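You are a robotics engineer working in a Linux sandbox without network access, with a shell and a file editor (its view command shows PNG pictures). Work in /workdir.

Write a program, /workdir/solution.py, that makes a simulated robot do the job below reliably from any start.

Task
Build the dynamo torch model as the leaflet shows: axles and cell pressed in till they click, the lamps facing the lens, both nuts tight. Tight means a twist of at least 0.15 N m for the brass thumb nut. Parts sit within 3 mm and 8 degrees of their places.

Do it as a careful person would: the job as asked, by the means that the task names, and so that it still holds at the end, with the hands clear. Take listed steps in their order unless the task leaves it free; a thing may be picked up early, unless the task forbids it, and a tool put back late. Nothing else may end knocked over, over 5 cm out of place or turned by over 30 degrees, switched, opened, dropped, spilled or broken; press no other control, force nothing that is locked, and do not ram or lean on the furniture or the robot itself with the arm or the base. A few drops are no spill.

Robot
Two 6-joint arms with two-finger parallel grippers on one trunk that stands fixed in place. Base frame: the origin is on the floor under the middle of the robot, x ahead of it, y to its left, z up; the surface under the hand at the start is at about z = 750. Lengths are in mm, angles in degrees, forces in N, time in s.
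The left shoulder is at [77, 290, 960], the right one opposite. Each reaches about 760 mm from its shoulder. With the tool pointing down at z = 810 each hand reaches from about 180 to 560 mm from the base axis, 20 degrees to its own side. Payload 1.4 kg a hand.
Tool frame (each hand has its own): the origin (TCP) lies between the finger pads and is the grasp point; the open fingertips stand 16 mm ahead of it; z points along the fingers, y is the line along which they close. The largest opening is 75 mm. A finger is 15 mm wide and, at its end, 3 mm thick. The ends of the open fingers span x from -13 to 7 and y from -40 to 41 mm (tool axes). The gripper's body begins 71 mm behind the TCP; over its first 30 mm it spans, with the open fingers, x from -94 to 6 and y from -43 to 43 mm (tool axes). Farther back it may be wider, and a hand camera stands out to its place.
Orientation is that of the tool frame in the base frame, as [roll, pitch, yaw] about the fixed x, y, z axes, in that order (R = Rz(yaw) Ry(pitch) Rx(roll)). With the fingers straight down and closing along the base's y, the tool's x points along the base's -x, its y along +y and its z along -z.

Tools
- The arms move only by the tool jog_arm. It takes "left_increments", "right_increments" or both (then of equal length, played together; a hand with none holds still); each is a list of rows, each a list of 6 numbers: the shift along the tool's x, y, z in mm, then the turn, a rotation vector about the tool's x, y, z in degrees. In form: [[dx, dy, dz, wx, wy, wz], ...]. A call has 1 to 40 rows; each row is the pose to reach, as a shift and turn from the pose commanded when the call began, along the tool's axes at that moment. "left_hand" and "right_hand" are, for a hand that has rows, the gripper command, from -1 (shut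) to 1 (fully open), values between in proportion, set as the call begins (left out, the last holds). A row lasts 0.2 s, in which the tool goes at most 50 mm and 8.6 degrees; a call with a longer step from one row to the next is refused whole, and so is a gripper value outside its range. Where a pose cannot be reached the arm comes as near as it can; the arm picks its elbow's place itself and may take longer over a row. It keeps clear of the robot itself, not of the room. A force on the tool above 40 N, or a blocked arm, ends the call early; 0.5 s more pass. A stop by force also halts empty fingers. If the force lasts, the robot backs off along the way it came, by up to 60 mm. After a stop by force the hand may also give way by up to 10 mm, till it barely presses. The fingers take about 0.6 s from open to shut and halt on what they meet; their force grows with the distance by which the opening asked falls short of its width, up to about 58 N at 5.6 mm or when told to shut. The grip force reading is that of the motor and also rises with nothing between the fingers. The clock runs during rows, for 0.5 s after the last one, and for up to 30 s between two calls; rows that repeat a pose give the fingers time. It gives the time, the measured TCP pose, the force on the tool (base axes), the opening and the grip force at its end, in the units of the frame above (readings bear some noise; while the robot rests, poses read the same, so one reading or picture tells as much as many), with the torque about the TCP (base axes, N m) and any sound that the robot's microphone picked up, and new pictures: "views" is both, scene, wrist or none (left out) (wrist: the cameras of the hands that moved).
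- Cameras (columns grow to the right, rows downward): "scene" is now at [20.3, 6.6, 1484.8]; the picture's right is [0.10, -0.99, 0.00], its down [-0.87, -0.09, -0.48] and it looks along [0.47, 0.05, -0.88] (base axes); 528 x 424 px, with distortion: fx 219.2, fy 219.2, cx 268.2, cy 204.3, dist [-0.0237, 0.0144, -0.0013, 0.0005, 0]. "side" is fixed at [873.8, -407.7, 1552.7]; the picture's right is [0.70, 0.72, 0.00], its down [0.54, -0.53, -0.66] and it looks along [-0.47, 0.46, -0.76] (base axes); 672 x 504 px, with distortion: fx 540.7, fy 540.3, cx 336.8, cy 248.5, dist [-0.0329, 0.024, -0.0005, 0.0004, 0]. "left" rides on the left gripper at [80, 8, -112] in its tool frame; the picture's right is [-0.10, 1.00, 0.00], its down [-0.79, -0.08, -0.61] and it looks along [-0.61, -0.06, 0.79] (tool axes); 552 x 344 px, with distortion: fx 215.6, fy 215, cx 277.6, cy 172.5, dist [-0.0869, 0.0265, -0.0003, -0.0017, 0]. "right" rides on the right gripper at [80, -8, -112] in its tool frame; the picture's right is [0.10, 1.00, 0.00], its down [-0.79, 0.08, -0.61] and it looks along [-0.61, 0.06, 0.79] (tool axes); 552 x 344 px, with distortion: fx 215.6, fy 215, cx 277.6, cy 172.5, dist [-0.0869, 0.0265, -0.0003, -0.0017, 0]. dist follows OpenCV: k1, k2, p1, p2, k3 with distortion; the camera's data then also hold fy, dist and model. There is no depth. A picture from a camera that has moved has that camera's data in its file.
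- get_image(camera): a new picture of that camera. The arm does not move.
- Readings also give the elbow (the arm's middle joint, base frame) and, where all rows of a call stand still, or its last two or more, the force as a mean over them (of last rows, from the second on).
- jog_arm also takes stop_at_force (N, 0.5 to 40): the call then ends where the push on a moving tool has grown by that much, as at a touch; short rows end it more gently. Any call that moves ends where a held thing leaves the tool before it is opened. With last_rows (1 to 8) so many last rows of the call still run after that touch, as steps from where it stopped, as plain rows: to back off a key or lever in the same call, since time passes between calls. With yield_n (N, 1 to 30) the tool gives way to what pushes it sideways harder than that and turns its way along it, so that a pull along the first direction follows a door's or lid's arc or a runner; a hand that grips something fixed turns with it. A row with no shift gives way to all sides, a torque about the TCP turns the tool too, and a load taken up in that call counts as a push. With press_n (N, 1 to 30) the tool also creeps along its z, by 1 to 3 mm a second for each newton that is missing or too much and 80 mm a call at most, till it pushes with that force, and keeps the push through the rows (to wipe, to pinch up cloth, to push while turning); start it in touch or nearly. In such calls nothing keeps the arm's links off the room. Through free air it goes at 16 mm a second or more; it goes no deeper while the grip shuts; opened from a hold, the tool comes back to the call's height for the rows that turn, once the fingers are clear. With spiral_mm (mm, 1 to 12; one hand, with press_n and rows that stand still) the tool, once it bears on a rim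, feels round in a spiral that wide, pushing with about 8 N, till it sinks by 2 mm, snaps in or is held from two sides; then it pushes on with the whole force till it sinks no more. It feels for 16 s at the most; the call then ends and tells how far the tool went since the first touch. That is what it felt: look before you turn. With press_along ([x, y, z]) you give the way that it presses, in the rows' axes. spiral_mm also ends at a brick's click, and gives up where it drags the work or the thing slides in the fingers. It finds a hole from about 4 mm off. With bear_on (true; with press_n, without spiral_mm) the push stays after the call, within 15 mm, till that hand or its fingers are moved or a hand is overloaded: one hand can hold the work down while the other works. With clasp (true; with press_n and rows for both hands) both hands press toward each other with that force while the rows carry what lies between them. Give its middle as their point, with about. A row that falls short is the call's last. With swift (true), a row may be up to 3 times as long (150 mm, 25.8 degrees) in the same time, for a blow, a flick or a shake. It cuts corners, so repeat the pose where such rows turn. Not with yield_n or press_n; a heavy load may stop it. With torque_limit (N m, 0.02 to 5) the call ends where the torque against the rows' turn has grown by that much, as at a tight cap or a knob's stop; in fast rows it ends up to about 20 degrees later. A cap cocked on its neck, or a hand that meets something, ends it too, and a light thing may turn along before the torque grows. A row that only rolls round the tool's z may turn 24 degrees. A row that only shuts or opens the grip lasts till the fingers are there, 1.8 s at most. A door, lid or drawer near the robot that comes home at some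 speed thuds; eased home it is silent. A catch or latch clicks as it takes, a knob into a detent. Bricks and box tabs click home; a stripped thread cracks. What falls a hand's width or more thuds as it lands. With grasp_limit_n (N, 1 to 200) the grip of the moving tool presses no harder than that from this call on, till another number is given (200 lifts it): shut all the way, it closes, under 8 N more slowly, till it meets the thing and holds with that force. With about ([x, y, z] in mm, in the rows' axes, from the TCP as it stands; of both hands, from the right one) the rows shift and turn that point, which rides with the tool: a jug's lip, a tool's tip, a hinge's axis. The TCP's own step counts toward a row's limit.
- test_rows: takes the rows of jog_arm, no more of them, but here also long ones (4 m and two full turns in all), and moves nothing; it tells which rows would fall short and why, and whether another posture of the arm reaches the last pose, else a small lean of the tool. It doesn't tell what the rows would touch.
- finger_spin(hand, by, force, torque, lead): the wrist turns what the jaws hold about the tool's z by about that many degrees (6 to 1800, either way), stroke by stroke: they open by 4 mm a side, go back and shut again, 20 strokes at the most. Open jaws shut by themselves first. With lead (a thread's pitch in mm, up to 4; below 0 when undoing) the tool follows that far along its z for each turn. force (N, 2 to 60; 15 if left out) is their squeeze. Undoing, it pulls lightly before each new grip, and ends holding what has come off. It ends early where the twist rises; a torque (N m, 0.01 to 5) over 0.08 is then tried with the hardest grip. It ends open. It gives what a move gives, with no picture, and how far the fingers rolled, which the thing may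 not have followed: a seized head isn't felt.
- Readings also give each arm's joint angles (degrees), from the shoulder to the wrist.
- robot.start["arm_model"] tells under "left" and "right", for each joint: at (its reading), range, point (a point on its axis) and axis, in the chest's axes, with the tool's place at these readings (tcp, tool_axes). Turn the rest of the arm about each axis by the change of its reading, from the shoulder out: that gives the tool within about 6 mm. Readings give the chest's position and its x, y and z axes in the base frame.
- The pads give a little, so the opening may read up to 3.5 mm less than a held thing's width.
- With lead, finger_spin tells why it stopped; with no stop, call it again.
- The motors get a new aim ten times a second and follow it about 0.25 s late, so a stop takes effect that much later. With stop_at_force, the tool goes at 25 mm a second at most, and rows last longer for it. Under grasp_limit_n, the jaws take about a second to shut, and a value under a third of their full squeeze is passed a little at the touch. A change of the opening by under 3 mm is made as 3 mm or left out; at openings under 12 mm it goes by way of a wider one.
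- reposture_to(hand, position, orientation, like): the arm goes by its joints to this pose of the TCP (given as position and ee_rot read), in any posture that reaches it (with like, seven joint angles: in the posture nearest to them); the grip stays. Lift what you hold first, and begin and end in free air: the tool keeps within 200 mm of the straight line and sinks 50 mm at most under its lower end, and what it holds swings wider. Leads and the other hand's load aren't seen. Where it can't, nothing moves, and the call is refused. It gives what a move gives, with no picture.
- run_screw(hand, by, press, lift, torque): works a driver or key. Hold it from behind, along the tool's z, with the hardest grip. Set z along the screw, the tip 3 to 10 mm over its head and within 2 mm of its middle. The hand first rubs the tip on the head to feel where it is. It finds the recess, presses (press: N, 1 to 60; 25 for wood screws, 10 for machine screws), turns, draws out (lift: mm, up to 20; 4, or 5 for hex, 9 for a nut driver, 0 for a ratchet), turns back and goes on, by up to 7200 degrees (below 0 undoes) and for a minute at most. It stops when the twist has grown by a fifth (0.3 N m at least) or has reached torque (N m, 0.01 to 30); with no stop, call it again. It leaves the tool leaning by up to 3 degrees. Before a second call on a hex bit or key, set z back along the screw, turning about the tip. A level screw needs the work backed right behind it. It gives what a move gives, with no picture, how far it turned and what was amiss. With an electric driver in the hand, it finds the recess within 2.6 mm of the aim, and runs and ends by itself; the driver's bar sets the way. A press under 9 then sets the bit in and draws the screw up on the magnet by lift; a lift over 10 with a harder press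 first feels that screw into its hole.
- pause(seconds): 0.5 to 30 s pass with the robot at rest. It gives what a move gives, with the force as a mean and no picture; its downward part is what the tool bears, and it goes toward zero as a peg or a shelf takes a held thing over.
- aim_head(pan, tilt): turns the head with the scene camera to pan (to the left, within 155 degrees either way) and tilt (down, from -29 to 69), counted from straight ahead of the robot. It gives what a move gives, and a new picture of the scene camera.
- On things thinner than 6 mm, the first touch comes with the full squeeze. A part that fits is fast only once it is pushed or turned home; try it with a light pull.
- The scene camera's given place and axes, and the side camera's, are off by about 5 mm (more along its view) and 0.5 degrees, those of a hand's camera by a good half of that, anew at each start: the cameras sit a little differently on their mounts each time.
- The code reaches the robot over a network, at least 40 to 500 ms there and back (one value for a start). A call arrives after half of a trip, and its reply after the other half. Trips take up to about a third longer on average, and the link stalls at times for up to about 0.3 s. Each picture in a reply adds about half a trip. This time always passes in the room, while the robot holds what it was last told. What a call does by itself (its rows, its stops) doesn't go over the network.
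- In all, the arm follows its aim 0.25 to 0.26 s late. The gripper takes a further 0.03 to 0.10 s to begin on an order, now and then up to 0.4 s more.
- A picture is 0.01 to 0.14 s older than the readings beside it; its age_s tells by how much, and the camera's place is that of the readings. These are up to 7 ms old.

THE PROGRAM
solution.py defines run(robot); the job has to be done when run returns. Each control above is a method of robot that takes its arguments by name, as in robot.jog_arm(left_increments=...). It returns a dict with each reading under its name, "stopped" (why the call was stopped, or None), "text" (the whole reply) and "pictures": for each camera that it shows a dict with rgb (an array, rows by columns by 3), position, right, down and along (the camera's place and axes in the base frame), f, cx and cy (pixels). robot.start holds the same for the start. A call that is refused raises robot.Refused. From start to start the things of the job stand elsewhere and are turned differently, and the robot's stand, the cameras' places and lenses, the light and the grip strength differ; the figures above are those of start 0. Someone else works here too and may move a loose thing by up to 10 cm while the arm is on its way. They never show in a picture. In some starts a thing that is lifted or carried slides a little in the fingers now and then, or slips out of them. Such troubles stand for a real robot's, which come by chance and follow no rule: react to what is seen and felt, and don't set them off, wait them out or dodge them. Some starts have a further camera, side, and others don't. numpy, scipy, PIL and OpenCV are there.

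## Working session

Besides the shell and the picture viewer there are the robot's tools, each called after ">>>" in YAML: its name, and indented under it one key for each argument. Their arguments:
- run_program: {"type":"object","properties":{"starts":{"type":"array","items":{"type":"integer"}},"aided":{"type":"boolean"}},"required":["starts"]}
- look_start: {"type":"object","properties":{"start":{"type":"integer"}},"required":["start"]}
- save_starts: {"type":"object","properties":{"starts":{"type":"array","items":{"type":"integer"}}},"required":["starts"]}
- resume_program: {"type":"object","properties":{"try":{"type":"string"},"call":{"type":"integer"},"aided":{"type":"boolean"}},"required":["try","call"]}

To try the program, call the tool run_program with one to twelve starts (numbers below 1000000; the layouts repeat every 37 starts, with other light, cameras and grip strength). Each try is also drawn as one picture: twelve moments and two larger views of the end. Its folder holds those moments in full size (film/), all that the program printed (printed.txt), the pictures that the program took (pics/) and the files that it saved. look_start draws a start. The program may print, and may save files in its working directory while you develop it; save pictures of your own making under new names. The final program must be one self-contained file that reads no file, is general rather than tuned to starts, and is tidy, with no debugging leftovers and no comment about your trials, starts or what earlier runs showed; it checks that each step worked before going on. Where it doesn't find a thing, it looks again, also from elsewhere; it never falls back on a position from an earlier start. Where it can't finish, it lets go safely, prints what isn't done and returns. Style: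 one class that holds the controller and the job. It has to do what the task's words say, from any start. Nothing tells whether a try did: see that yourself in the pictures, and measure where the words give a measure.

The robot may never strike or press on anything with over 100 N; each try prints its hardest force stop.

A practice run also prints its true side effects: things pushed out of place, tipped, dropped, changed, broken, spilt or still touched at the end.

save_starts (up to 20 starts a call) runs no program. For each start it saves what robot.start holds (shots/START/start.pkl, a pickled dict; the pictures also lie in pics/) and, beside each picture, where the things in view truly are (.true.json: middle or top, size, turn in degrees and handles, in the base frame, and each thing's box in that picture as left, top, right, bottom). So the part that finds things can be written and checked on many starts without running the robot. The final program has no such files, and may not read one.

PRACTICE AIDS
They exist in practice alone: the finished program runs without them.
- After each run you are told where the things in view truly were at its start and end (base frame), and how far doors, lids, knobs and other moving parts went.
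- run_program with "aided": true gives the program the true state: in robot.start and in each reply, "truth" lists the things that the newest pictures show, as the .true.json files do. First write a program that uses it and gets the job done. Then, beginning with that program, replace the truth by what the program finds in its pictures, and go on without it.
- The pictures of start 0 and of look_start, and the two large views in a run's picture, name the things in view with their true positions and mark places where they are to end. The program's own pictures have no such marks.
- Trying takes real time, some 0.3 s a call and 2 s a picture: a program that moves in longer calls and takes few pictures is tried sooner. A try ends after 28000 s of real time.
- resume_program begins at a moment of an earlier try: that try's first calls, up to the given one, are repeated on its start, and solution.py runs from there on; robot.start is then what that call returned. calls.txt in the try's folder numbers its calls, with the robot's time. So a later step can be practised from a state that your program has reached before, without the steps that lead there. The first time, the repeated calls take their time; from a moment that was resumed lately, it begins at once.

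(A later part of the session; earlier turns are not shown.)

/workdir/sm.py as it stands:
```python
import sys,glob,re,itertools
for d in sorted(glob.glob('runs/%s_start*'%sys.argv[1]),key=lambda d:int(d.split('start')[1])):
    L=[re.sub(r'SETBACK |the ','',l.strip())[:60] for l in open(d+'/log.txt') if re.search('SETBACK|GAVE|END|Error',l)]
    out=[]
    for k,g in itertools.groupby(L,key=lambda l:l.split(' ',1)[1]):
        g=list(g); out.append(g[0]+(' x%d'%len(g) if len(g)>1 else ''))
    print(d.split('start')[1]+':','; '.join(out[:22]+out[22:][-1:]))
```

>>> run_program:
  starts: [148,152,154,157,161,164,165,167,172,177,179,180]
  aided: true

```text
start 148: the program ran to its end; ended at 2383 s after 1458 calls; force stops 0; side effects: none; picture: runs/056_start148/film.png
truly, at the start (base frame, mm): torch model case middle [455.0, 95.0, 805.0], turned -90.0 degrees; toothed lever middle [343.0, 355.0, 765.0], turned -113.0 degrees; black pinion middle [425.0, 470.0, 772.0], turned -155.0 degrees; copper coil middle [301.0, 202.0, 766.0], turned 34.0 degrees; model flywheel middle [631.0, 303.0, 766.0], turned -14.0 degrees; short white pinion middle [514.0, 284.0, 767.0], turned 179.0 degrees; yellow gear middle [631.0, 416.0, 769.0], turned 28.0 degrees; red switch block middle [294.0, -57.0, 770.0], turned 143.0 degrees; lamp board middle [474.0, -126.0, 780.0], turned -13.0 degrees; model reflector middle [258.0, -312.0, 760.0], turned 134.0 degrees; model lens middle [437.0, -245.0, 780.0], turned -90.0 degrees; spacer sleeve middle [358.0, -137.0, 784.0], turned 178.0 degrees; spacer sleeve middle [267.0, -162.0, 757.0], turned -100.0 degrees; clear cover middle [592.0, 95.0, 776.0], turned -90.0 degrees; steel axle middle [587.0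, -120.0, 787.0], turned -90.0 degrees; steel axle middle [587.0, -175.0, 787.0], turned -90.0 degrees
truly, at the end (base frame, mm): torch model case middle [455.0, 95.0, 805.0], turned -90.0 degrees; toothed lever middle [431.0, 133.0, 791.0], turned -91.0 degrees; black pinion middle [472.0, 165.0, 798.0], turned -97.0 degrees; copper coil middle [486.0, 113.0, 792.0], turned -162.0 degrees; model flywheel middle [486.0, 113.0, 803.0], turned 92.0 degrees; short white pinion middle [486.0, 113.0, 816.0], turned 120.0 degrees; yellow gear middle [472.0, 164.0, 819.0], turned 145.0 degrees; red switch block middle [431.0, 37.0, 796.0], turned 89.0 degrees; lamp board middle [466.0, 6.0, 806.0], turned -91.0 degrees; model reflector middle [467.0, -18.0, 804.0], turned -90.0 degrees; model lens middle [466.0, -39.0, 806.0], turned -90.0 degrees; spacer sleeve middle [468.0, 222.0, 810.0], turned 72.0 degrees; spacer sleeve middle [467.0, 32.0, 810.0], turned 52.0 degrees; clear cover middle [467.0, 127.0, 836.0], turned -90.0 degrees; steel axle middle [486.0, 113.0, 806.0], turned -61.0 degrees; steel axle middle [431.0, 80.0, 805.0], turned -75.0 degrees
undone []

start 152: the program ran to its end; ended at 2321 s after 1430 calls; force stops 0; side effects: none; picture: runs/056_start152/film.png
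truly, at the start (base frame, mm): torch model case middle [455.0, 45.0, 805.0], turned -90.0 degrees; toothed lever middle [366.0, 313.0, 765.0], turned -90.0 degrees; black pinion middle [265.0, 375.0, 761.0], turned 90.0 degrees; copper coil middle [492.0, 260.0, 766.0], turned -90.0 degrees; model flywheel middle [606.0, 237.0, 766.0], turned 126.0 degrees; short white pinion middle [443.0, 293.0, 767.0], turned 176.0 degrees; yellow gear middle [546.0, 363.0, 769.0], turned 93.0 degrees; red switch block middle [318.0, -134.0, 770.0], turned 136.0 degrees; lamp board middle [397.0, -190.0, 780.0], turned -156.0 degrees; model reflector middle [447.0, -260.0, 778.0], turned 79.0 degrees; model lens middle [437.0, -295.0, 780.0], turned -90.0 degrees; spacer sleeve middle [483.0, -165.0, 784.0], turned 140.0 degrees; spacer sleeve middle [489.0, -216.0, 784.0], turned 33.0 degrees; clear cover middle [592.0, 45.0, 776.0], turned -90.0 degrees; steel axle middle [587.0, -170.0, 787.0], turned -90.0 degrees; steel axle middle [587.0, -225.0, 787.0], turned -90.0 degrees
truly, at the end (base frame, mm): torch model case middle [454.0, 45.0, 805.0], turned -90.0 degrees; toothed lever middle [430.0, 83.0, 791.0], turned -91.0 degrees; black pinion middle [472.0, 114.0, 798.0], turned -133.0 degrees; copper coil middle [485.0, 63.0, 792.0], turned 45.0 degrees; model flywheel middle [485.0, 63.0, 803.0], turned 111.0 degrees; short white pinion middle [485.0, 63.0, 816.0], turned -157.0 degrees; yellow gear middle [472.0, 114.0, 819.0], turned 64.0 degrees; red switch block middle [430.0, -14.0, 796.0], turned 90.0 degrees; lamp board middle [466.0, -44.0, 806.0], turned -90.0 degrees; model reflector middle [466.0, -66.0, 804.0], turned -90.0 degrees; model lens middle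 [466.0, -88.0, 806.0], turned -90.0 degrees; spacer sleeve middle [466.0, 173.0, 810.0], turned -8.0 degrees; spacer sleeve middle [466.0, -17.0, 810.0], turned -89.0 degrees; clear cover middle [466.0, 77.0, 836.0], turned -90.0 degrees; steel axle middle [485.0, 63.0, 805.0], turned -60.0 degrees; steel axle middle [430.0, 30.0, 805.0], turned 165.0 degrees
undone []

start 154: the program ran to its end; ended at 2546 s after 1319 calls; force stops 0; side effects: none; picture: runs/056_start154/film.png
truly, at the start (base frame, mm): torch model case middle [311.0, 51.0, 805.0], turned 90.0 degrees; toothed lever middle [257.0, 284.0, 765.0], turned 89.0 degrees; black pinion middle [277.0, 417.0, 772.0], turned 109.0 degrees; copper coil middle [360.0, 255.0, 766.0], turned 72.0 degrees; model flywheel middle [517.0, 231.0, 766.0], turned -105.0 degrees; short white pinion middle [181.0, 249.0, 762.0], turned -168.0 degrees; yellow gear middle [467.0, 365.0, 769.0], turned -90.0 degrees; red switch block middle [201.0, -186.0, 770.0], turned 85.0 degrees; lamp board middle [339.0, -150.0, 780.0], turned -93.0 degrees; model reflector middle [337.0, -230.0, 778.0], turned -90.0 degrees; model lens middle [337.0, -295.0, 780.0], turned -90.0 degrees; spacer sleeve middle [274.0, -178.0, 784.0], turned 157.0 degrees; spacer sleeve middle [245.0, -237.0, 784.0], turned -34.0 degrees; clear cover middle [492.0, 45.0, 776.0], turned -90.0 degrees; steel axle middle [487.0, -170.0, 787.0], turned -90.0 degrees; steel axle middle [487.0, -225.0, 787.0], turned -90.0 degrees
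truly, at the end (base frame, mm): torch model case middle [312.0, 51.0, 805.0], turned 90.0 degrees; toothed lever middle [335.0, 12.0, 791.0], turned 89.0 degrees; black pinion middle [293.0, -19.0, 798.0], turned 78.0 degrees; copper coil middle [280.0, 33.0, 792.0], turned -108.0 degrees; model flywheel middle [280.0, 33.0, 803.0], turned 165.0 degrees; short white pinion middle [279.0, 33.0, 816.0], turned -174.0 degrees; yellow gear middle [293.0, -19.0, 819.0], turned -171.0 degrees; red switch block middle [336.0, 109.0, 796.0], turned 89.0 degrees; lamp board middle [300.0, 140.0, 806.0], turned 90.0 degrees; model reflector middle [300.0, 163.0, 804.0], turned 90.0 degrees; model lens middle [300.0, 184.0, 806.0], turned 90.0 degrees; spacer sleeve middle [298.0, -76.0, 810.0], turned -9.0 degrees; spacer sleeve middle [299.0, 113.0, 810.0], turned -78.0 degrees; clear cover middle [300.0, 19.0, 836.0], turned -90.0 degrees; steel axle middle [336.0, 66.0, 805.0], turned 179.0 degrees; steel axle middle [280.0, 33.0, 805.0], turned -154.0 degrees
undone []

start 157: the program ran to its end; ended at 2303 s after 1280 calls; force stops 0; side effects: none; picture: runs/056_start157/film.png
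truly, at the start (base frame, mm): torch model case middle [355.0, 45.0, 805.0], turned -90.0 degrees; toothed lever middle [246.0, 330.0, 765.0], turned 100.0 degrees; black pinion middle [441.0, 460.0, 761.0], turned 7.0 degrees; copper coil middle [213.0, 26.0, 766.0], turned 101.0 degrees; model flywheel middle [508.0, 347.0, 766.0], turned 52.0 degrees; short white pinion middle [181.0, 211.0, 762.0], turned -167.0 degrees; yellow gear middle [385.0, 280.0, 769.0], turned -13.0 degrees; red switch block middle [206.0, -133.0, 770.0], turned -56.0 degrees; lamp board middle [337.0, -169.0, 780.0], turned -90.0 degrees; model reflector middle [337.0, -350.0, 775.0], turned -17.0 degrees; model lens middle [337.0, -295.0, 780.0], turned -90.0 degrees; spacer sleeve middle [444.0, -161.0, 784.0], turned 98.0 degrees; spacer sleeve middle [408.0, -330.0, 784.0], turned -151.0 degrees; clear cover middle [492.0, 45.0, 776.0], turned -90.0 degrees; steel axle middle [487.0, -170.0, 787.0], turned -90.0 degrees; steel axle middle [487.0, -225.0, 787.0], turned -90.0 degrees
truly, at the end (base frame, mm): torch model case middle [355.0, 45.0, 805.0], turned -90.0 degrees; toothed lever middle [331.0, 83.0, 791.0], turned -90.0 degrees; black pinion middle [372.0, 114.0, 798.0], turned -142.0 degrees; copper coil middle [386.0, 63.0, 792.0], turned 86.0 degrees; model flywheel middle [386.0, 64.0, 803.0], turned -38.0 degrees; short white pinion middle [387.0, 64.0, 816.0], turned 80.0 degrees; yellow gear middle [372.0, 114.0, 819.0], turned 17.0 degrees; red switch block middle [331.0, -13.0, 796.0], turned -90.0 degrees; lamp board middle [366.0, -44.0, 806.0], turned -90.0 degrees; model reflector middle [366.0, -67.0, 804.0], turned -90.0 degrees; model lens middle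 [366.0, -89.0, 806.0], turned -91.0 degrees; spacer sleeve middle [367.0, -17.0, 810.0], turned -172.0 degrees; spacer sleeve middle [367.0, 173.0, 810.0], turned -167.0 degrees; clear cover middle [367.0, 77.0, 836.0], turned -90.0 degrees; steel axle middle [372.0, 115.0, 806.0], turned -67.0 degrees; steel axle middle [331.0, 30.0, 805.0], turned -105.0 degrees
undone []

start 161: the program ran to its end; ended at 1892 s after 1193 calls; force stops 0; side effects: none; picture: runs/056_start161/film.png
truly, at the start (base frame, mm): torch model case middle [393.0, 141.0, 805.0], turned -91.0 degrees; toothed lever middle [290.0, 391.0, 765.0], turned 117.0 degrees; black pinion middle [416.0, 473.0, 772.0], turned -73.0 degrees; copper coil middle [451.0, 406.0, 766.0], turned 126.0 degrees; model flywheel middle [574.0, 301.0, 765.0], turned 26.0 degrees; short white pinion middle [279.0, 156.0, 767.0], turned 117.0 degrees; yellow gear middle [559.0, 401.0, 769.0], turned -10.0 degrees; red switch block middle [246.0, -72.0, 770.0], turned 44.0 degrees; lamp board middle [302.0, -63.0, 780.0], turned -39.0 degrees; model reflector middle [431.0, -145.0, 778.0], turned -136.0 degrees; model lens middle [372.0, -199.0, 780.0], turned -91.0 degrees; spacer sleeve middle [525.0, -48.0, 784.0], turned 27.0 degrees; spacer sleeve middle [235.0, -121.0, 784.0], turned -91.0 degrees; clear cover middle [530.0, 140.0, 776.0], turned -91.0 degrees; steel axle middle [523.0, -75.0, 787.0], turned -91.0 degrees; steel axle middle [523.0, -130.0, 787.0], turned -91.0 degrees
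truly, at the end (base frame, mm): torch model case middle [393.0, 141.0, 805.0], turned -91.0 degrees; toothed lever middle [369.0, 179.0, 791.0], turned -91.0 degrees; black pinion middle [410.0, 211.0, 798.0], turned -175.0 degrees; copper coil middle [425.0, 159.0, 792.0], turned 20.0 degrees; model flywheel middle [424.0, 159.0, 803.0], turned -152.0 degrees; short white pinion middle [424.0, 159.0, 816.0], turned -35.0 degrees; yellow gear middle [410.0, 210.0, 819.0], turned -130.0 degrees; red switch block middle [368.0, 84.0, 796.0], turned -91.0 degrees; lamp board middle [404.0, 52.0, 806.0], turned -91.0 degrees; model reflector middle [404.0, 29.0, 804.0], turned -91.0 degrees; model lens middle [404.0, 7.0, 806.0], turned -90.0 degrees; spacer sleeve middle [404.0, 79.0, 810.0], turned 55.0 degrees; spacer sleeve middle [406.0, 269.0, 810.0], turned -12.0 degrees; clear cover middle [405.0, 175.0, 836.0], turned 89.0 degrees; steel axle middle [410.0, 211.0, 806.0], turned 58.0 degrees; steel axle middle [425.0, 159.0, 805.0], turned -138.0 degrees
undone []

start 164: the program ran to its end; ended at 3288 s after 1775 calls; force stops 0; side effects: none; picture: runs/056_start164/film.png
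truly, at the start (base frame, mm): torch model case middle [405.0, 195.0, 805.0], turned -90.0 degrees; toothed lever middle [316.0, 463.0, 765.0], turned -90.0 degrees; black pinion middle [213.0, 521.0, 761.0], turned 101.0 degrees; copper coil middle [423.0, 428.0, 766.0], turned -138.0 degrees; model flywheel middle [272.0, 253.0, 766.0], turned -42.0 degrees; short white pinion middle [581.0, 349.0, 767.0], turned -75.0 degrees; yellow gear middle [580.0, 497.0, 769.0], turned -149.0 degrees; red switch block middle [217.0, 80.0, 757.0], turned -93.0 degrees; lamp board middle [412.0, -38.0, 780.0], turned 107.0 degrees; model reflector middle [456.0, -167.0, 778.0], turned 139.0 degrees; model lens middle [387.0, -145.0, 780.0], turned -90.0 degrees; spacer sleeve middle [316.0, -18.0, 784.0], turned -81.0 degrees; spacer sleeve middle [309.0, -148.0, 784.0], turned 105.0 degrees; clear cover middle [542.0, 195.0, 776.0], turned -90.0 degrees; steel axle middle [537.0, -20.0, 787.0], turned -90.0 degrees; steel axle middle [537.0, -75.0, 787.0], turned -90.0 degrees
truly, at the end (base frame, mm): torch model case middle [403.0, 197.0, 805.0], turned -87.0 degrees; toothed lever middle [378.0, 235.0, 791.0], turned -88.0 degrees; black pinion middle [417.0, 268.0, 798.0], turned 171.0 degrees; copper coil middle [434.0, 216.0, 792.0], turned -166.0 degrees; model flywheel middle [434.0, 217.0, 803.0], turned -55.0 degrees; short white pinion middle [434.0, 217.0, 816.0], turned -65.0 degrees; yellow gear middle [417.0, 268.0, 819.0], turned -30.0 degrees; red switch block middle [382.0, 138.0, 796.0], turned 92.0 degrees; lamp board middle [419.0, 110.0, 806.0], turned -87.0 degrees; model reflector middle [421.0, 86.0, 804.0], turned -87.0 degrees; model lens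 middle [422.0, 65.0, 806.0], turned -87.0 degrees; spacer sleeve middle [409.0, 325.0, 810.0], turned -43.0 degrees; spacer sleeve middle [418.0, 135.0, 810.0], turned 137.0 degrees; clear cover middle [413.0, 230.0, 836.0], turned 93.0 degrees; steel axle middle [417.0, 268.0, 805.0], turned 135.0 degrees; steel axle middle [434.0, 217.0, 805.0], turned 178.0 degrees
undone []

start 165: the program ran to its end; ended at 1908 s after 1170 calls; force stops 0; side effects: none; picture: runs/056_start165/film.png
truly, at the start (base frame, mm): torch model case middle [405.0, 95.0, 805.0], turned -90.0 degrees; toothed lever middle [292.0, 364.0, 765.0], turned 149.0 degrees; black pinion middle [436.0, 501.0, 761.0], turned 18.0 degrees; copper coil middle [433.0, 320.0, 766.0], turned -67.0 degrees; model flywheel middle [553.0, 270.0, 766.0], turned -168.0 degrees; short white pinion middle [420.0, 394.0, 767.0], turned -18.0 degrees; yellow gear middle [517.0, 415.0, 769.0], turned -90.0 degrees; red switch block middle [244.0, -16.0, 770.0], turned 66.0 degrees; lamp board middle [338.0, -105.0, 780.0], turned -88.0 degrees; model reflector middle [364.0, -318.0, 760.0], turned -127.0 degrees; model lens middle [387.0, -245.0, 780.0], turned -90.0 degrees; spacer sleeve middle [472.0, -120.0, 784.0], turned -90.0 degrees; spacer sleeve middle [381.0, -214.0, 784.0], turned 14.0 degrees; clear cover middle [542.0, 95.0, 776.0], turned -90.0 degrees; steel axle middle [537.0, -120.0, 787.0], turned -90.0 degrees; steel axle middle [537.0, -175.0, 787.0], turned -90.0 degrees
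truly, at the end (base frame, mm): torch model case middle [405.0, 95.0, 805.0], turned -90.0 degrees; toothed lever middle [381.0, 133.0, 791.0], turned -91.0 degrees; black pinion middle [422.0, 165.0, 798.0], turned -62.0 degrees; copper coil middle [437.0, 113.0, 792.0], turned -37.0 degrees; model flywheel middle [437.0, 113.0, 803.0], turned -108.0 degrees; short white pinion middle [436.0, 114.0, 816.0], turned -39.0 degrees; yellow gear middle [422.0, 165.0, 819.0], turned 106.0 degrees; red switch block middle [381.0, 37.0, 796.0], turned 90.0 degrees; lamp board middle [416.0, 7.0, 806.0], turned -90.0 degrees; model reflector middle [417.0, -17.0, 804.0], turned -90.0 degrees; model lens middle [416.0, -38.0, 806.0], turned -91.0 degrees; spacer sleeve middle [418.0, 223.0, 810.0], turned 164.0 degrees; spacer sleeve middle [417.0, 33.0, 810.0], turned -150.0 degrees; clear cover middle [418.0, 128.0, 836.0], turned 90.0 degrees; steel axle middle [381.0, 80.0, 805.0], turned 152.0 degrees; steel axle middle [437.0, 113.0, 805.0], turned 168.0 degrees
undone []

start 167: the program ran to its end; ended at 1895 s after 1144 calls; force stops 0; side effects: none; picture: runs/056_start167/film.png
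truly, at the start (base frame, mm): torch model case middle [405.0, 45.0, 805.0], turned -90.0 degrees; toothed lever middle [295.0, 290.0, 765.0], turned 40.0 degrees; black pinion middle [413.0, 422.0, 772.0], turned 95.0 degrees; copper coil middle [450.0, 244.0, 766.0], turned -91.0 degrees; model flywheel middle [544.0, 212.0, 766.0], turned -59.0 degrees; short white pinion middle [417.0, 325.0, 767.0], turned -90.0 degrees; yellow gear middle [517.0, 365.0, 769.0], turned -90.0 degrees; red switch block middle [305.0, -139.0, 770.0], turned -113.0 degrees; lamp board middle [387.0, -169.0, 780.0], turned -90.0 degrees; model reflector middle [251.0, -367.0, 760.0], turned -109.0 degrees; model lens middle [387.0, -295.0, 780.0], turned -90.0 degrees; spacer sleeve middle [501.0, -165.0, 784.0], turned 109.0 degrees; spacer sleeve middle [456.0, -348.0, 774.0], turned 59.0 degrees; clear cover middle [542.0, 45.0, 776.0], turned -90.0 degrees; steel axle middle [537.0, -170.0, 787.0], turned -90.0 degrees; steel axle middle [537.0, -225.0, 787.0], turned -90.0 degrees
truly, at the end (base frame, mm): torch model case middle [404.0, 45.0, 805.0], turned -90.0 degrees; toothed lever middle [381.0, 83.0, 791.0], turned -91.0 degrees; black pinion middle [422.0, 116.0, 798.0], turned 66.0 degrees; copper coil middle [436.0, 63.0, 792.0], turned -47.0 degrees; model flywheel middle [436.0, 64.0, 803.0], turned -120.0 degrees; short white pinion middle [436.0, 64.0, 816.0], turned 73.0 degrees; yellow gear middle [421.0, 116.0, 819.0], turned -134.0 degrees; red switch block middle [380.0, -12.0, 796.0], turned -90.0 degrees; lamp board middle [417.0, -44.0, 806.0], turned -90.0 degrees; model reflector middle [416.0, -67.0, 804.0], turned -91.0 degrees; model lens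 middle [417.0, -88.0, 806.0], turned -91.0 degrees; spacer sleeve middle [417.0, 173.0, 810.0], turned 46.0 degrees; spacer sleeve middle [417.0, -16.0, 810.0], turned -151.0 degrees; clear cover middle [416.0, 78.0, 836.0], turned 90.0 degrees; steel axle middle [380.0, 31.0, 805.0], turned 153.0 degrees; steel axle middle [436.0, 63.0, 805.0], turned 151.0 degrees
undone []

start 172: the program ran to its end; ended at 2330 s after 1384 calls; force stops 0; side effects: none; picture: runs/056_start172/film.png
truly, at the start (base frame, mm): torch model case middle [405.0, 95.0, 805.0], turned -90.0 degrees; toothed lever middle [316.0, 363.0, 765.0], turned -90.0 degrees; black pinion middle [347.0, 469.0, 772.0], turned 21.0 degrees; copper coil middle [245.0, 188.0, 766.0], turned -21.0 degrees; model flywheel middle [560.0, 245.0, 766.0], turned 154.0 degrees; short white pinion middle [469.0, 336.0, 767.0], turned 165.0 degrees; yellow gear middle [517.0, 415.0, 769.0], turned -90.0 degrees; red switch block middle [217.0, -36.0, 757.0], turned -89.0 degrees; lamp board middle [387.0, -119.0, 780.0], turned -90.0 degrees; model reflector middle [448.0, -273.0, 778.0], turned 168.0 degrees; model lens middle [387.0, -245.0, 780.0], turned -90.0 degrees; spacer sleeve middle [444.0, -111.0, 784.0], turned 159.0 degrees; spacer sleeve middle [536.0, -295.0, 774.0], turned -53.0 degrees; clear cover middle [542.0, 95.0, 776.0], turned -90.0 degrees; steel axle middle [537.0, -120.0, 787.0], turned -90.0 degrees; steel axle middle [537.0, -175.0, 787.0], turned -90.0 degrees
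truly, at the end (base frame, mm): torch model case middle [405.0, 95.0, 805.0], turned -90.0 degrees; toothed lever middle [381.0, 133.0, 791.0], turned -90.0 degrees; black pinion middle [422.0, 165.0, 798.0], turned 24.0 degrees; copper coil middle [437.0, 113.0, 792.0], turned -142.0 degrees; model flywheel middle [437.0, 113.0, 803.0], turned 60.0 degrees; short white pinion middle [436.0, 114.0, 816.0], turned 126.0 degrees; yellow gear middle [422.0, 165.0, 819.0], turned 169.0 degrees; red switch block middle [381.0, 38.0, 796.0], turned 91.0 degrees; lamp board middle [417.0, 7.0, 806.0], turned -90.0 degrees; model reflector middle [416.0, -17.0, 804.0], turned -90.0 degrees; model lens middle [416.0, -38.0, 806.0], turned -91.0 degrees; spacer sleeve middle [418.0, 224.0, 810.0], turned 41.0 degrees; spacer sleeve middle [417.0, 33.0, 810.0], turned -7.0 degrees; clear cover middle [417.0, 129.0, 836.0], turned -90.0 degrees; steel axle middle [381.0, 80.0, 805.0], turned 149.0 degrees; steel axle middle [437.0, 113.0, 805.0], turned 165.0 degrees
undone []

start 177: the program ran to its end; ended at 2495 s after 1426 calls; force stops 0; side effects: none; picture: runs/056_start177/film.png
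truly, at the start (base frame, mm): torch model case middle [355.0, 145.0, 805.0], turned -90.0 degrees; toothed lever middle [260.0, 412.0, 765.0], turned -164.0 degrees; black pinion middle [390.0, 538.0, 761.0], turned 176.0 degrees; copper coil middle [392.0, 360.0, 766.0], turned -90.0 degrees; model flywheel middle [540.0, 388.0, 764.0], turned -148.0 degrees; short white pinion middle [219.0, 138.0, 767.0], turned 155.0 degrees; yellow gear middle [431.0, 450.0, 769.0], turned -171.0 degrees; red switch block middle [237.0, 26.0, 770.0], turned -34.0 degrees; lamp board middle [245.0, -66.0, 780.0], turned 71.0 degrees; model reflector middle [405.0, -147.0, 778.0], turned -140.0 degrees; model lens middle [337.0, -195.0, 780.0], turned -90.0 degrees; spacer sleeve middle [422.0, -70.0, 784.0], turned -90.0 degrees; spacer sleeve middle [474.0, -260.0, 757.0], turned 175.0 degrees; clear cover middle [492.0, 145.0, 776.0], turned -90.0 degrees; steel axle middle [487.0, -70.0, 787.0], turned -90.0 degrees; steel axle middle [487.0, -125.0, 787.0], turned -90.0 degrees
truly, at the end (base frame, mm): torch model case middle [354.0, 145.0, 805.0], turned -90.0 degrees; toothed lever middle [329.0, 182.0, 791.0], turned -90.0 degrees; black pinion middle [371.0, 214.0, 798.0], turned 113.0 degrees; copper coil middle [385.0, 162.0, 792.0], turned -90.0 degrees; model flywheel middle [385.0, 163.0, 803.0], turned 90.0 degrees; short white pinion middle [385.0, 162.0, 816.0], turned 95.0 degrees; yellow gear middle [370.0, 215.0, 819.0], turned 128.0 degrees; red switch block middle [330.0, 86.0, 796.0], turned -90.0 degrees; lamp board middle [366.0, 56.0, 806.0], turned -91.0 degrees; model reflector middle [366.0, 33.0, 804.0], turned -90.0 degrees; model lens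 middle [366.0, 12.0, 806.0], turned -90.0 degrees; spacer sleeve middle [366.0, 273.0, 810.0], turned -68.0 degrees; spacer sleeve middle [366.0, 82.0, 810.0], turned 140.0 degrees; clear cover middle [365.0, 177.0, 836.0], turned -90.0 degrees; steel axle middle [371.0, 215.0, 805.0], turned 60.0 degrees; steel axle middle [330.0, 130.0, 805.0], turned 129.0 degrees
undone []

start 179: the program ran to its end; ended at 2262 s after 1250 calls; force stops 0; side effects: none; picture: runs/056_start179/film.png
truly, at the start (base frame, mm): torch model case middle [386.0, 44.0, 805.0], turned 83.0 degrees; toothed lever middle [335.0, 295.0, 765.0], turned -103.0 degrees; black pinion middle [409.0, 416.0, 772.0], turned 80.0 degrees; copper coil middle [462.0, 255.0, 766.0], turned -125.0 degrees; model flywheel middle [577.0, 260.0, 766.0], turned -90.0 degrees; short white pinion middle [654.0, 346.0, 761.0], turned 92.0 degrees; yellow gear middle [567.0, 365.0, 769.0], turned -90.0 degrees; red switch block middle [310.0, -188.0, 770.0], turned 112.0 degrees; lamp board middle [437.0, -169.0, 780.0], turned -90.0 degrees; model reflector middle [475.0, -353.0, 774.0], turned -143.0 degrees; model lens middle [437.0, -295.0, 780.0], turned -90.0 degrees; spacer sleeve middle [546.0, -146.0, 784.0], turned 123.0 degrees; spacer sleeve middle [475.0, -262.0, 784.0], turned -144.0 degrees; clear cover middle [592.0, 45.0, 776.0], turned -90.0 degrees; steel axle middle [587.0, -170.0, 787.0], turned -90.0 degrees; steel axle middle [587.0, -225.0, 787.0], turned -90.0 degrees
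truly, at the end (base frame, mm): torch model case middle [386.0, 44.0, 805.0], turned 83.0 degrees; toothed lever middle [405.0, 4.0, 791.0], turned 82.0 degrees; black pinion middle [360.0, -23.0, 798.0], turned -46.0 degrees; copper coil middle [353.0, 30.0, 792.0], turned 167.0 degrees; model flywheel middle [353.0, 30.0, 803.0], turned -158.0 degrees; short white pinion middle [352.0, 30.0, 816.0], turned -31.0 degrees; yellow gear middle [360.0, -23.0, 819.0], turned 38.0 degrees; red switch block middle [418.0, 99.0, 796.0], turned 83.0 degrees; lamp board middle [386.0, 134.0, 806.0], turned 83.0 degrees; model reflector middle [388.0, 157.0, 804.0], turned 83.0 degrees; model lens middle [391.0, 178.0, 806.0], turned 83.0 degrees; spacer sleeve middle [382.0, 108.0, 810.0], turned 139.0 degrees; spacer sleeve middle [358.0, -81.0, 810.0], turned -21.0 degrees; clear cover middle [369.0, 13.0, 836.0], turned -97.0 degrees; steel axle middle [353.0, 30.0, 805.0], turned 173.0 degrees; steel axle middle [361.0, -23.0, 805.0], turned 157.0 degrees
undone []

start 180: the program ran to its end; ended at 1889 s after 1189 calls; force stops 0; side effects: none; picture: runs/056_start180/film.png
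truly, at the start (base frame, mm): torch model case middle [405.0, 45.0, 805.0], turned -90.0 degrees; toothed lever middle [309.0, 302.0, 765.0], turned -5.0 degrees; black pinion middle [459.0, 454.0, 761.0], turned -3.0 degrees; copper coil middle [431.0, 236.0, 766.0], turned -86.0 degrees; model flywheel middle [588.0, 270.0, 764.0], turned 167.0 degrees; short white pinion middle [222.0, 56.0, 761.0], turned -80.0 degrees; yellow gear middle [517.0, 365.0, 769.0], turned -90.0 degrees; red switch block middle [292.0, -72.0, 770.0], turned 126.0 degrees; lamp board middle [439.0, -168.0, 780.0], turned -179.0 degrees; model reflector middle [553.0, -332.0, 778.0], turned 108.0 degrees; model lens middle [387.0, -295.0, 780.0], turned -90.0 degrees; spacer sleeve middle [333.0, -195.0, 784.0], turned 111.0 degrees; spacer sleeve middle [334.0, -370.0, 757.0], turned 179.0 degrees; clear cover middle [542.0, 45.0, 776.0], turned -90.0 degrees; steel axle middle [537.0, -170.0, 787.0], turned -90.0 degrees; steel axle middle [537.0, -225.0, 787.0], turned -90.0 degrees
truly, at the end (base frame, mm): torch model case middle [405.0, 45.0, 805.0], turned -90.0 degrees; toothed lever middle [380.0, 83.0, 791.0], turned -91.0 degrees; black pinion middle [421.0, 115.0, 798.0], turned -39.0 degrees; copper coil middle [436.0, 62.0, 792.0], turned -116.0 degrees; model flywheel middle [436.0, 63.0, 803.0], turned -60.0 degrees; short white pinion middle [436.0, 62.0, 816.0], turned 77.0 degrees; yellow gear middle [422.0, 114.0, 819.0], turned 151.0 degrees; red switch block middle [380.0, -14.0, 796.0], turned -90.0 degrees; lamp board middle [416.0, -44.0, 806.0], turned -91.0 degrees; model reflector middle [416.0, -67.0, 804.0], turned -90.0 degrees; model lens middle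 [417.0, -88.0, 806.0], turned -91.0 degrees; spacer sleeve middle [416.0, 173.0, 810.0], turned 132.0 degrees; spacer sleeve middle [417.0, -17.0, 810.0], turned -84.0 degrees; clear cover middle [416.0, 77.0, 836.0], turned 90.0 degrees; steel axle middle [422.0, 115.0, 805.0], turned -45.0 degrees; steel axle middle [380.0, 30.0, 805.0], turned 105.0 degrees
undone []
```

```bash
cd /workdir && ls && wc -l src/*.py && cat build.py && cat mkdev.py && python sm.py 056
```

```text
__pycache__
ba0.py
ba1.py
ba2.py
build.py
cal.pkl
casefit.py
core.py
crop.py
cu.py
dev.py
devjob.py
devrun.py
ds.py
e1.py
e2.py
e3.py
e4.py
e5.py
e6.py
e7.py
ed.py
geo.py
grid.py
head30.py
kin1.py
lg.sh
lib.py
mean_left.pkl
mean_right.pkl
mem.log
mkdev.py
mock.py
mont.py
o1.txt
o1_old.txt
o2.txt
o2_old.txt
p1.py
p2.py
p3.py
pics
plot.py
pm.py
rect.py
replay.py
rerun.py
runs
shots
sm.py
sol_050_dev.py
sol_054_dev.py
sol_056_dev.py
solution.py
src
src_044
src_046
src_047
src_050
src_054
src_056
st1.py
start0
t1.py
t10.py
t100.py
t101.py
t102.py
t103.py
t104.py
t105.py
t106.py
t107.py
t108.py
t109.py
t11.py
t110.py
t111.py
t112.py
t113.py
t12.py
t120.py
t121.py
t122.py
t123.py
t124.py
t125.py
t126.py
t127.py
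t128.py
t13.py
t14.py
t15.py
t16.py
t17.py
t18.py
t19.py
t2.py
t20.py
t21.py
t22.py
t23.py
t24.py
t25.py
t26.py
t27.py
t28.py
t29.py
t3.py
t30.py
t31.py
t32.py
t33.py
t34.py
t4.py
t40.py
t41.py
t42.py
t43.py
t44.py
t45.py
t46.py
t47.py
t48.py
t49.py
t5.py
t50.py
t51.py
t52.py
t53.py
t54.py
t55.py
t56.py
t57.py
t58.py
t59.py
t6.py
t60.py
t61.py
t62.py
t63.py
t64.py
t65.py
t66.py
t7.py
t70.py
t71.py
t8.py
t80.py
t81.py
t82.py
t83.py
t84.py
t9.py
t90.py
t91.py
t92.py
t93.py
t94.py
t95.py
t96.py
t97.py
t98.py
t99.py
tab.py
tab2.py
v
wp.pkl
   251 src/a_geometry.py
   154 src/b_arm.py
   116 src/c_fit.py
   209 src/d_models.py
    64 src/e_find.py
   101 src/f_space.py
   269 src/g_parts.py
   120 src/g_plan.py
   368 src/h_robot.py
   159 src/i_stock.py
   483 src/j_job.py
    79 src/k_main.py
     3 src/z_note.py
  2376 total
import glob,os
def build():
    text=''.join(open(f).read() for f in sorted(glob.glob('/workdir/src/*.py')))
    if not os.path.exists('/workdir/core.py') or open('/workdir/core.py').read()!=text:
        tmp='/workdir/core.%d.tmp'%os.getpid(); open(tmp,'w').write(text); os.replace(tmp,'/workdir/core.py')
    return text
"""mkdev.py 'run body': a self-contained solution.py with the logging harness"""
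import sys
exec(open('/workdir/build.py').read())
run=open('/workdir/devrun.py').read().replace("exec(open('/workdir/build.py').read()); exec(compile(build(),'/workdir/core.py','exec'))\n",'')
draw=open('/workdir/dev.py').read().split('from mont import mont')[1].split('def save')[0]
job=open('/workdir/devjob.py').read().split('\n',2)[2]
open('/workdir/solution.py','w').write("import os; os.environ['OPENBLAS_NUM_THREADS']='1'\n"+build()+'\n'+run+'\n'+draw+'\n'+job+'\n'+sys.argv[1].replace('\\n','\n')+'\n')
148: #527 left hand has landed on something; #878 left arm fell short; #935 lens is no longer where it was; END #1458 t2383 cpu187 rss314
152: #328 left arm fell short; #569 white pinion has left its seat x2; END #1430 t2321 cpu195 rss292
154: #535 no way to move white pinion x2; #619 switch is no longer where it was x2; #724 cell slipped out of fingers; #1023 cover is no longer where it was; END #1319 t2546 cpu177 rss315
157: #536 white pinion is no longer where it was; #648 white pinion did not go in; #1078 nut is no longer where it was; END #1280 t2302 cpu158 rss290
161: #364 lever is no longer where it was; #609 switch is no longer where it was; #753 lens is no longer where it was; #966 nut is no longer where it was; END #1193 t1892 cpu144 rss314
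164: #890 lever did not go in; #1287 left arm fell short; END #1775 t3288 cpu186 rss306
165: #801 lens is no longer where it was; #843 sleeve is no longer where it was; END #1170 t1908 cpu151 rss311
167: #654 lens is no longer where it was; END #1144 t1895 cpu124 rss295
172: #318 black pinion slipped out of fingers; #375 left arm fell short x2; #837 sleeve is no longer where it was; #985 nut slipped out of fingers x2; #1188 no way to move nut; #1242 nut slipped out of fingers; END #1384 t2330 cpu202 rss310
177: #338 black pinion is no longer where it was; #1125 nut is no longer where it was x2; END #1426 t2495 cpu233 rss319
179: #231 axle is no longer where it was; #383 lever was not caught; #777 lens is no longer where it was x2; #1108 nut is no longer where it was; END #1250 t2262 cpu162 rss292
180: END #1189 t1889 cpu141 rss289
```

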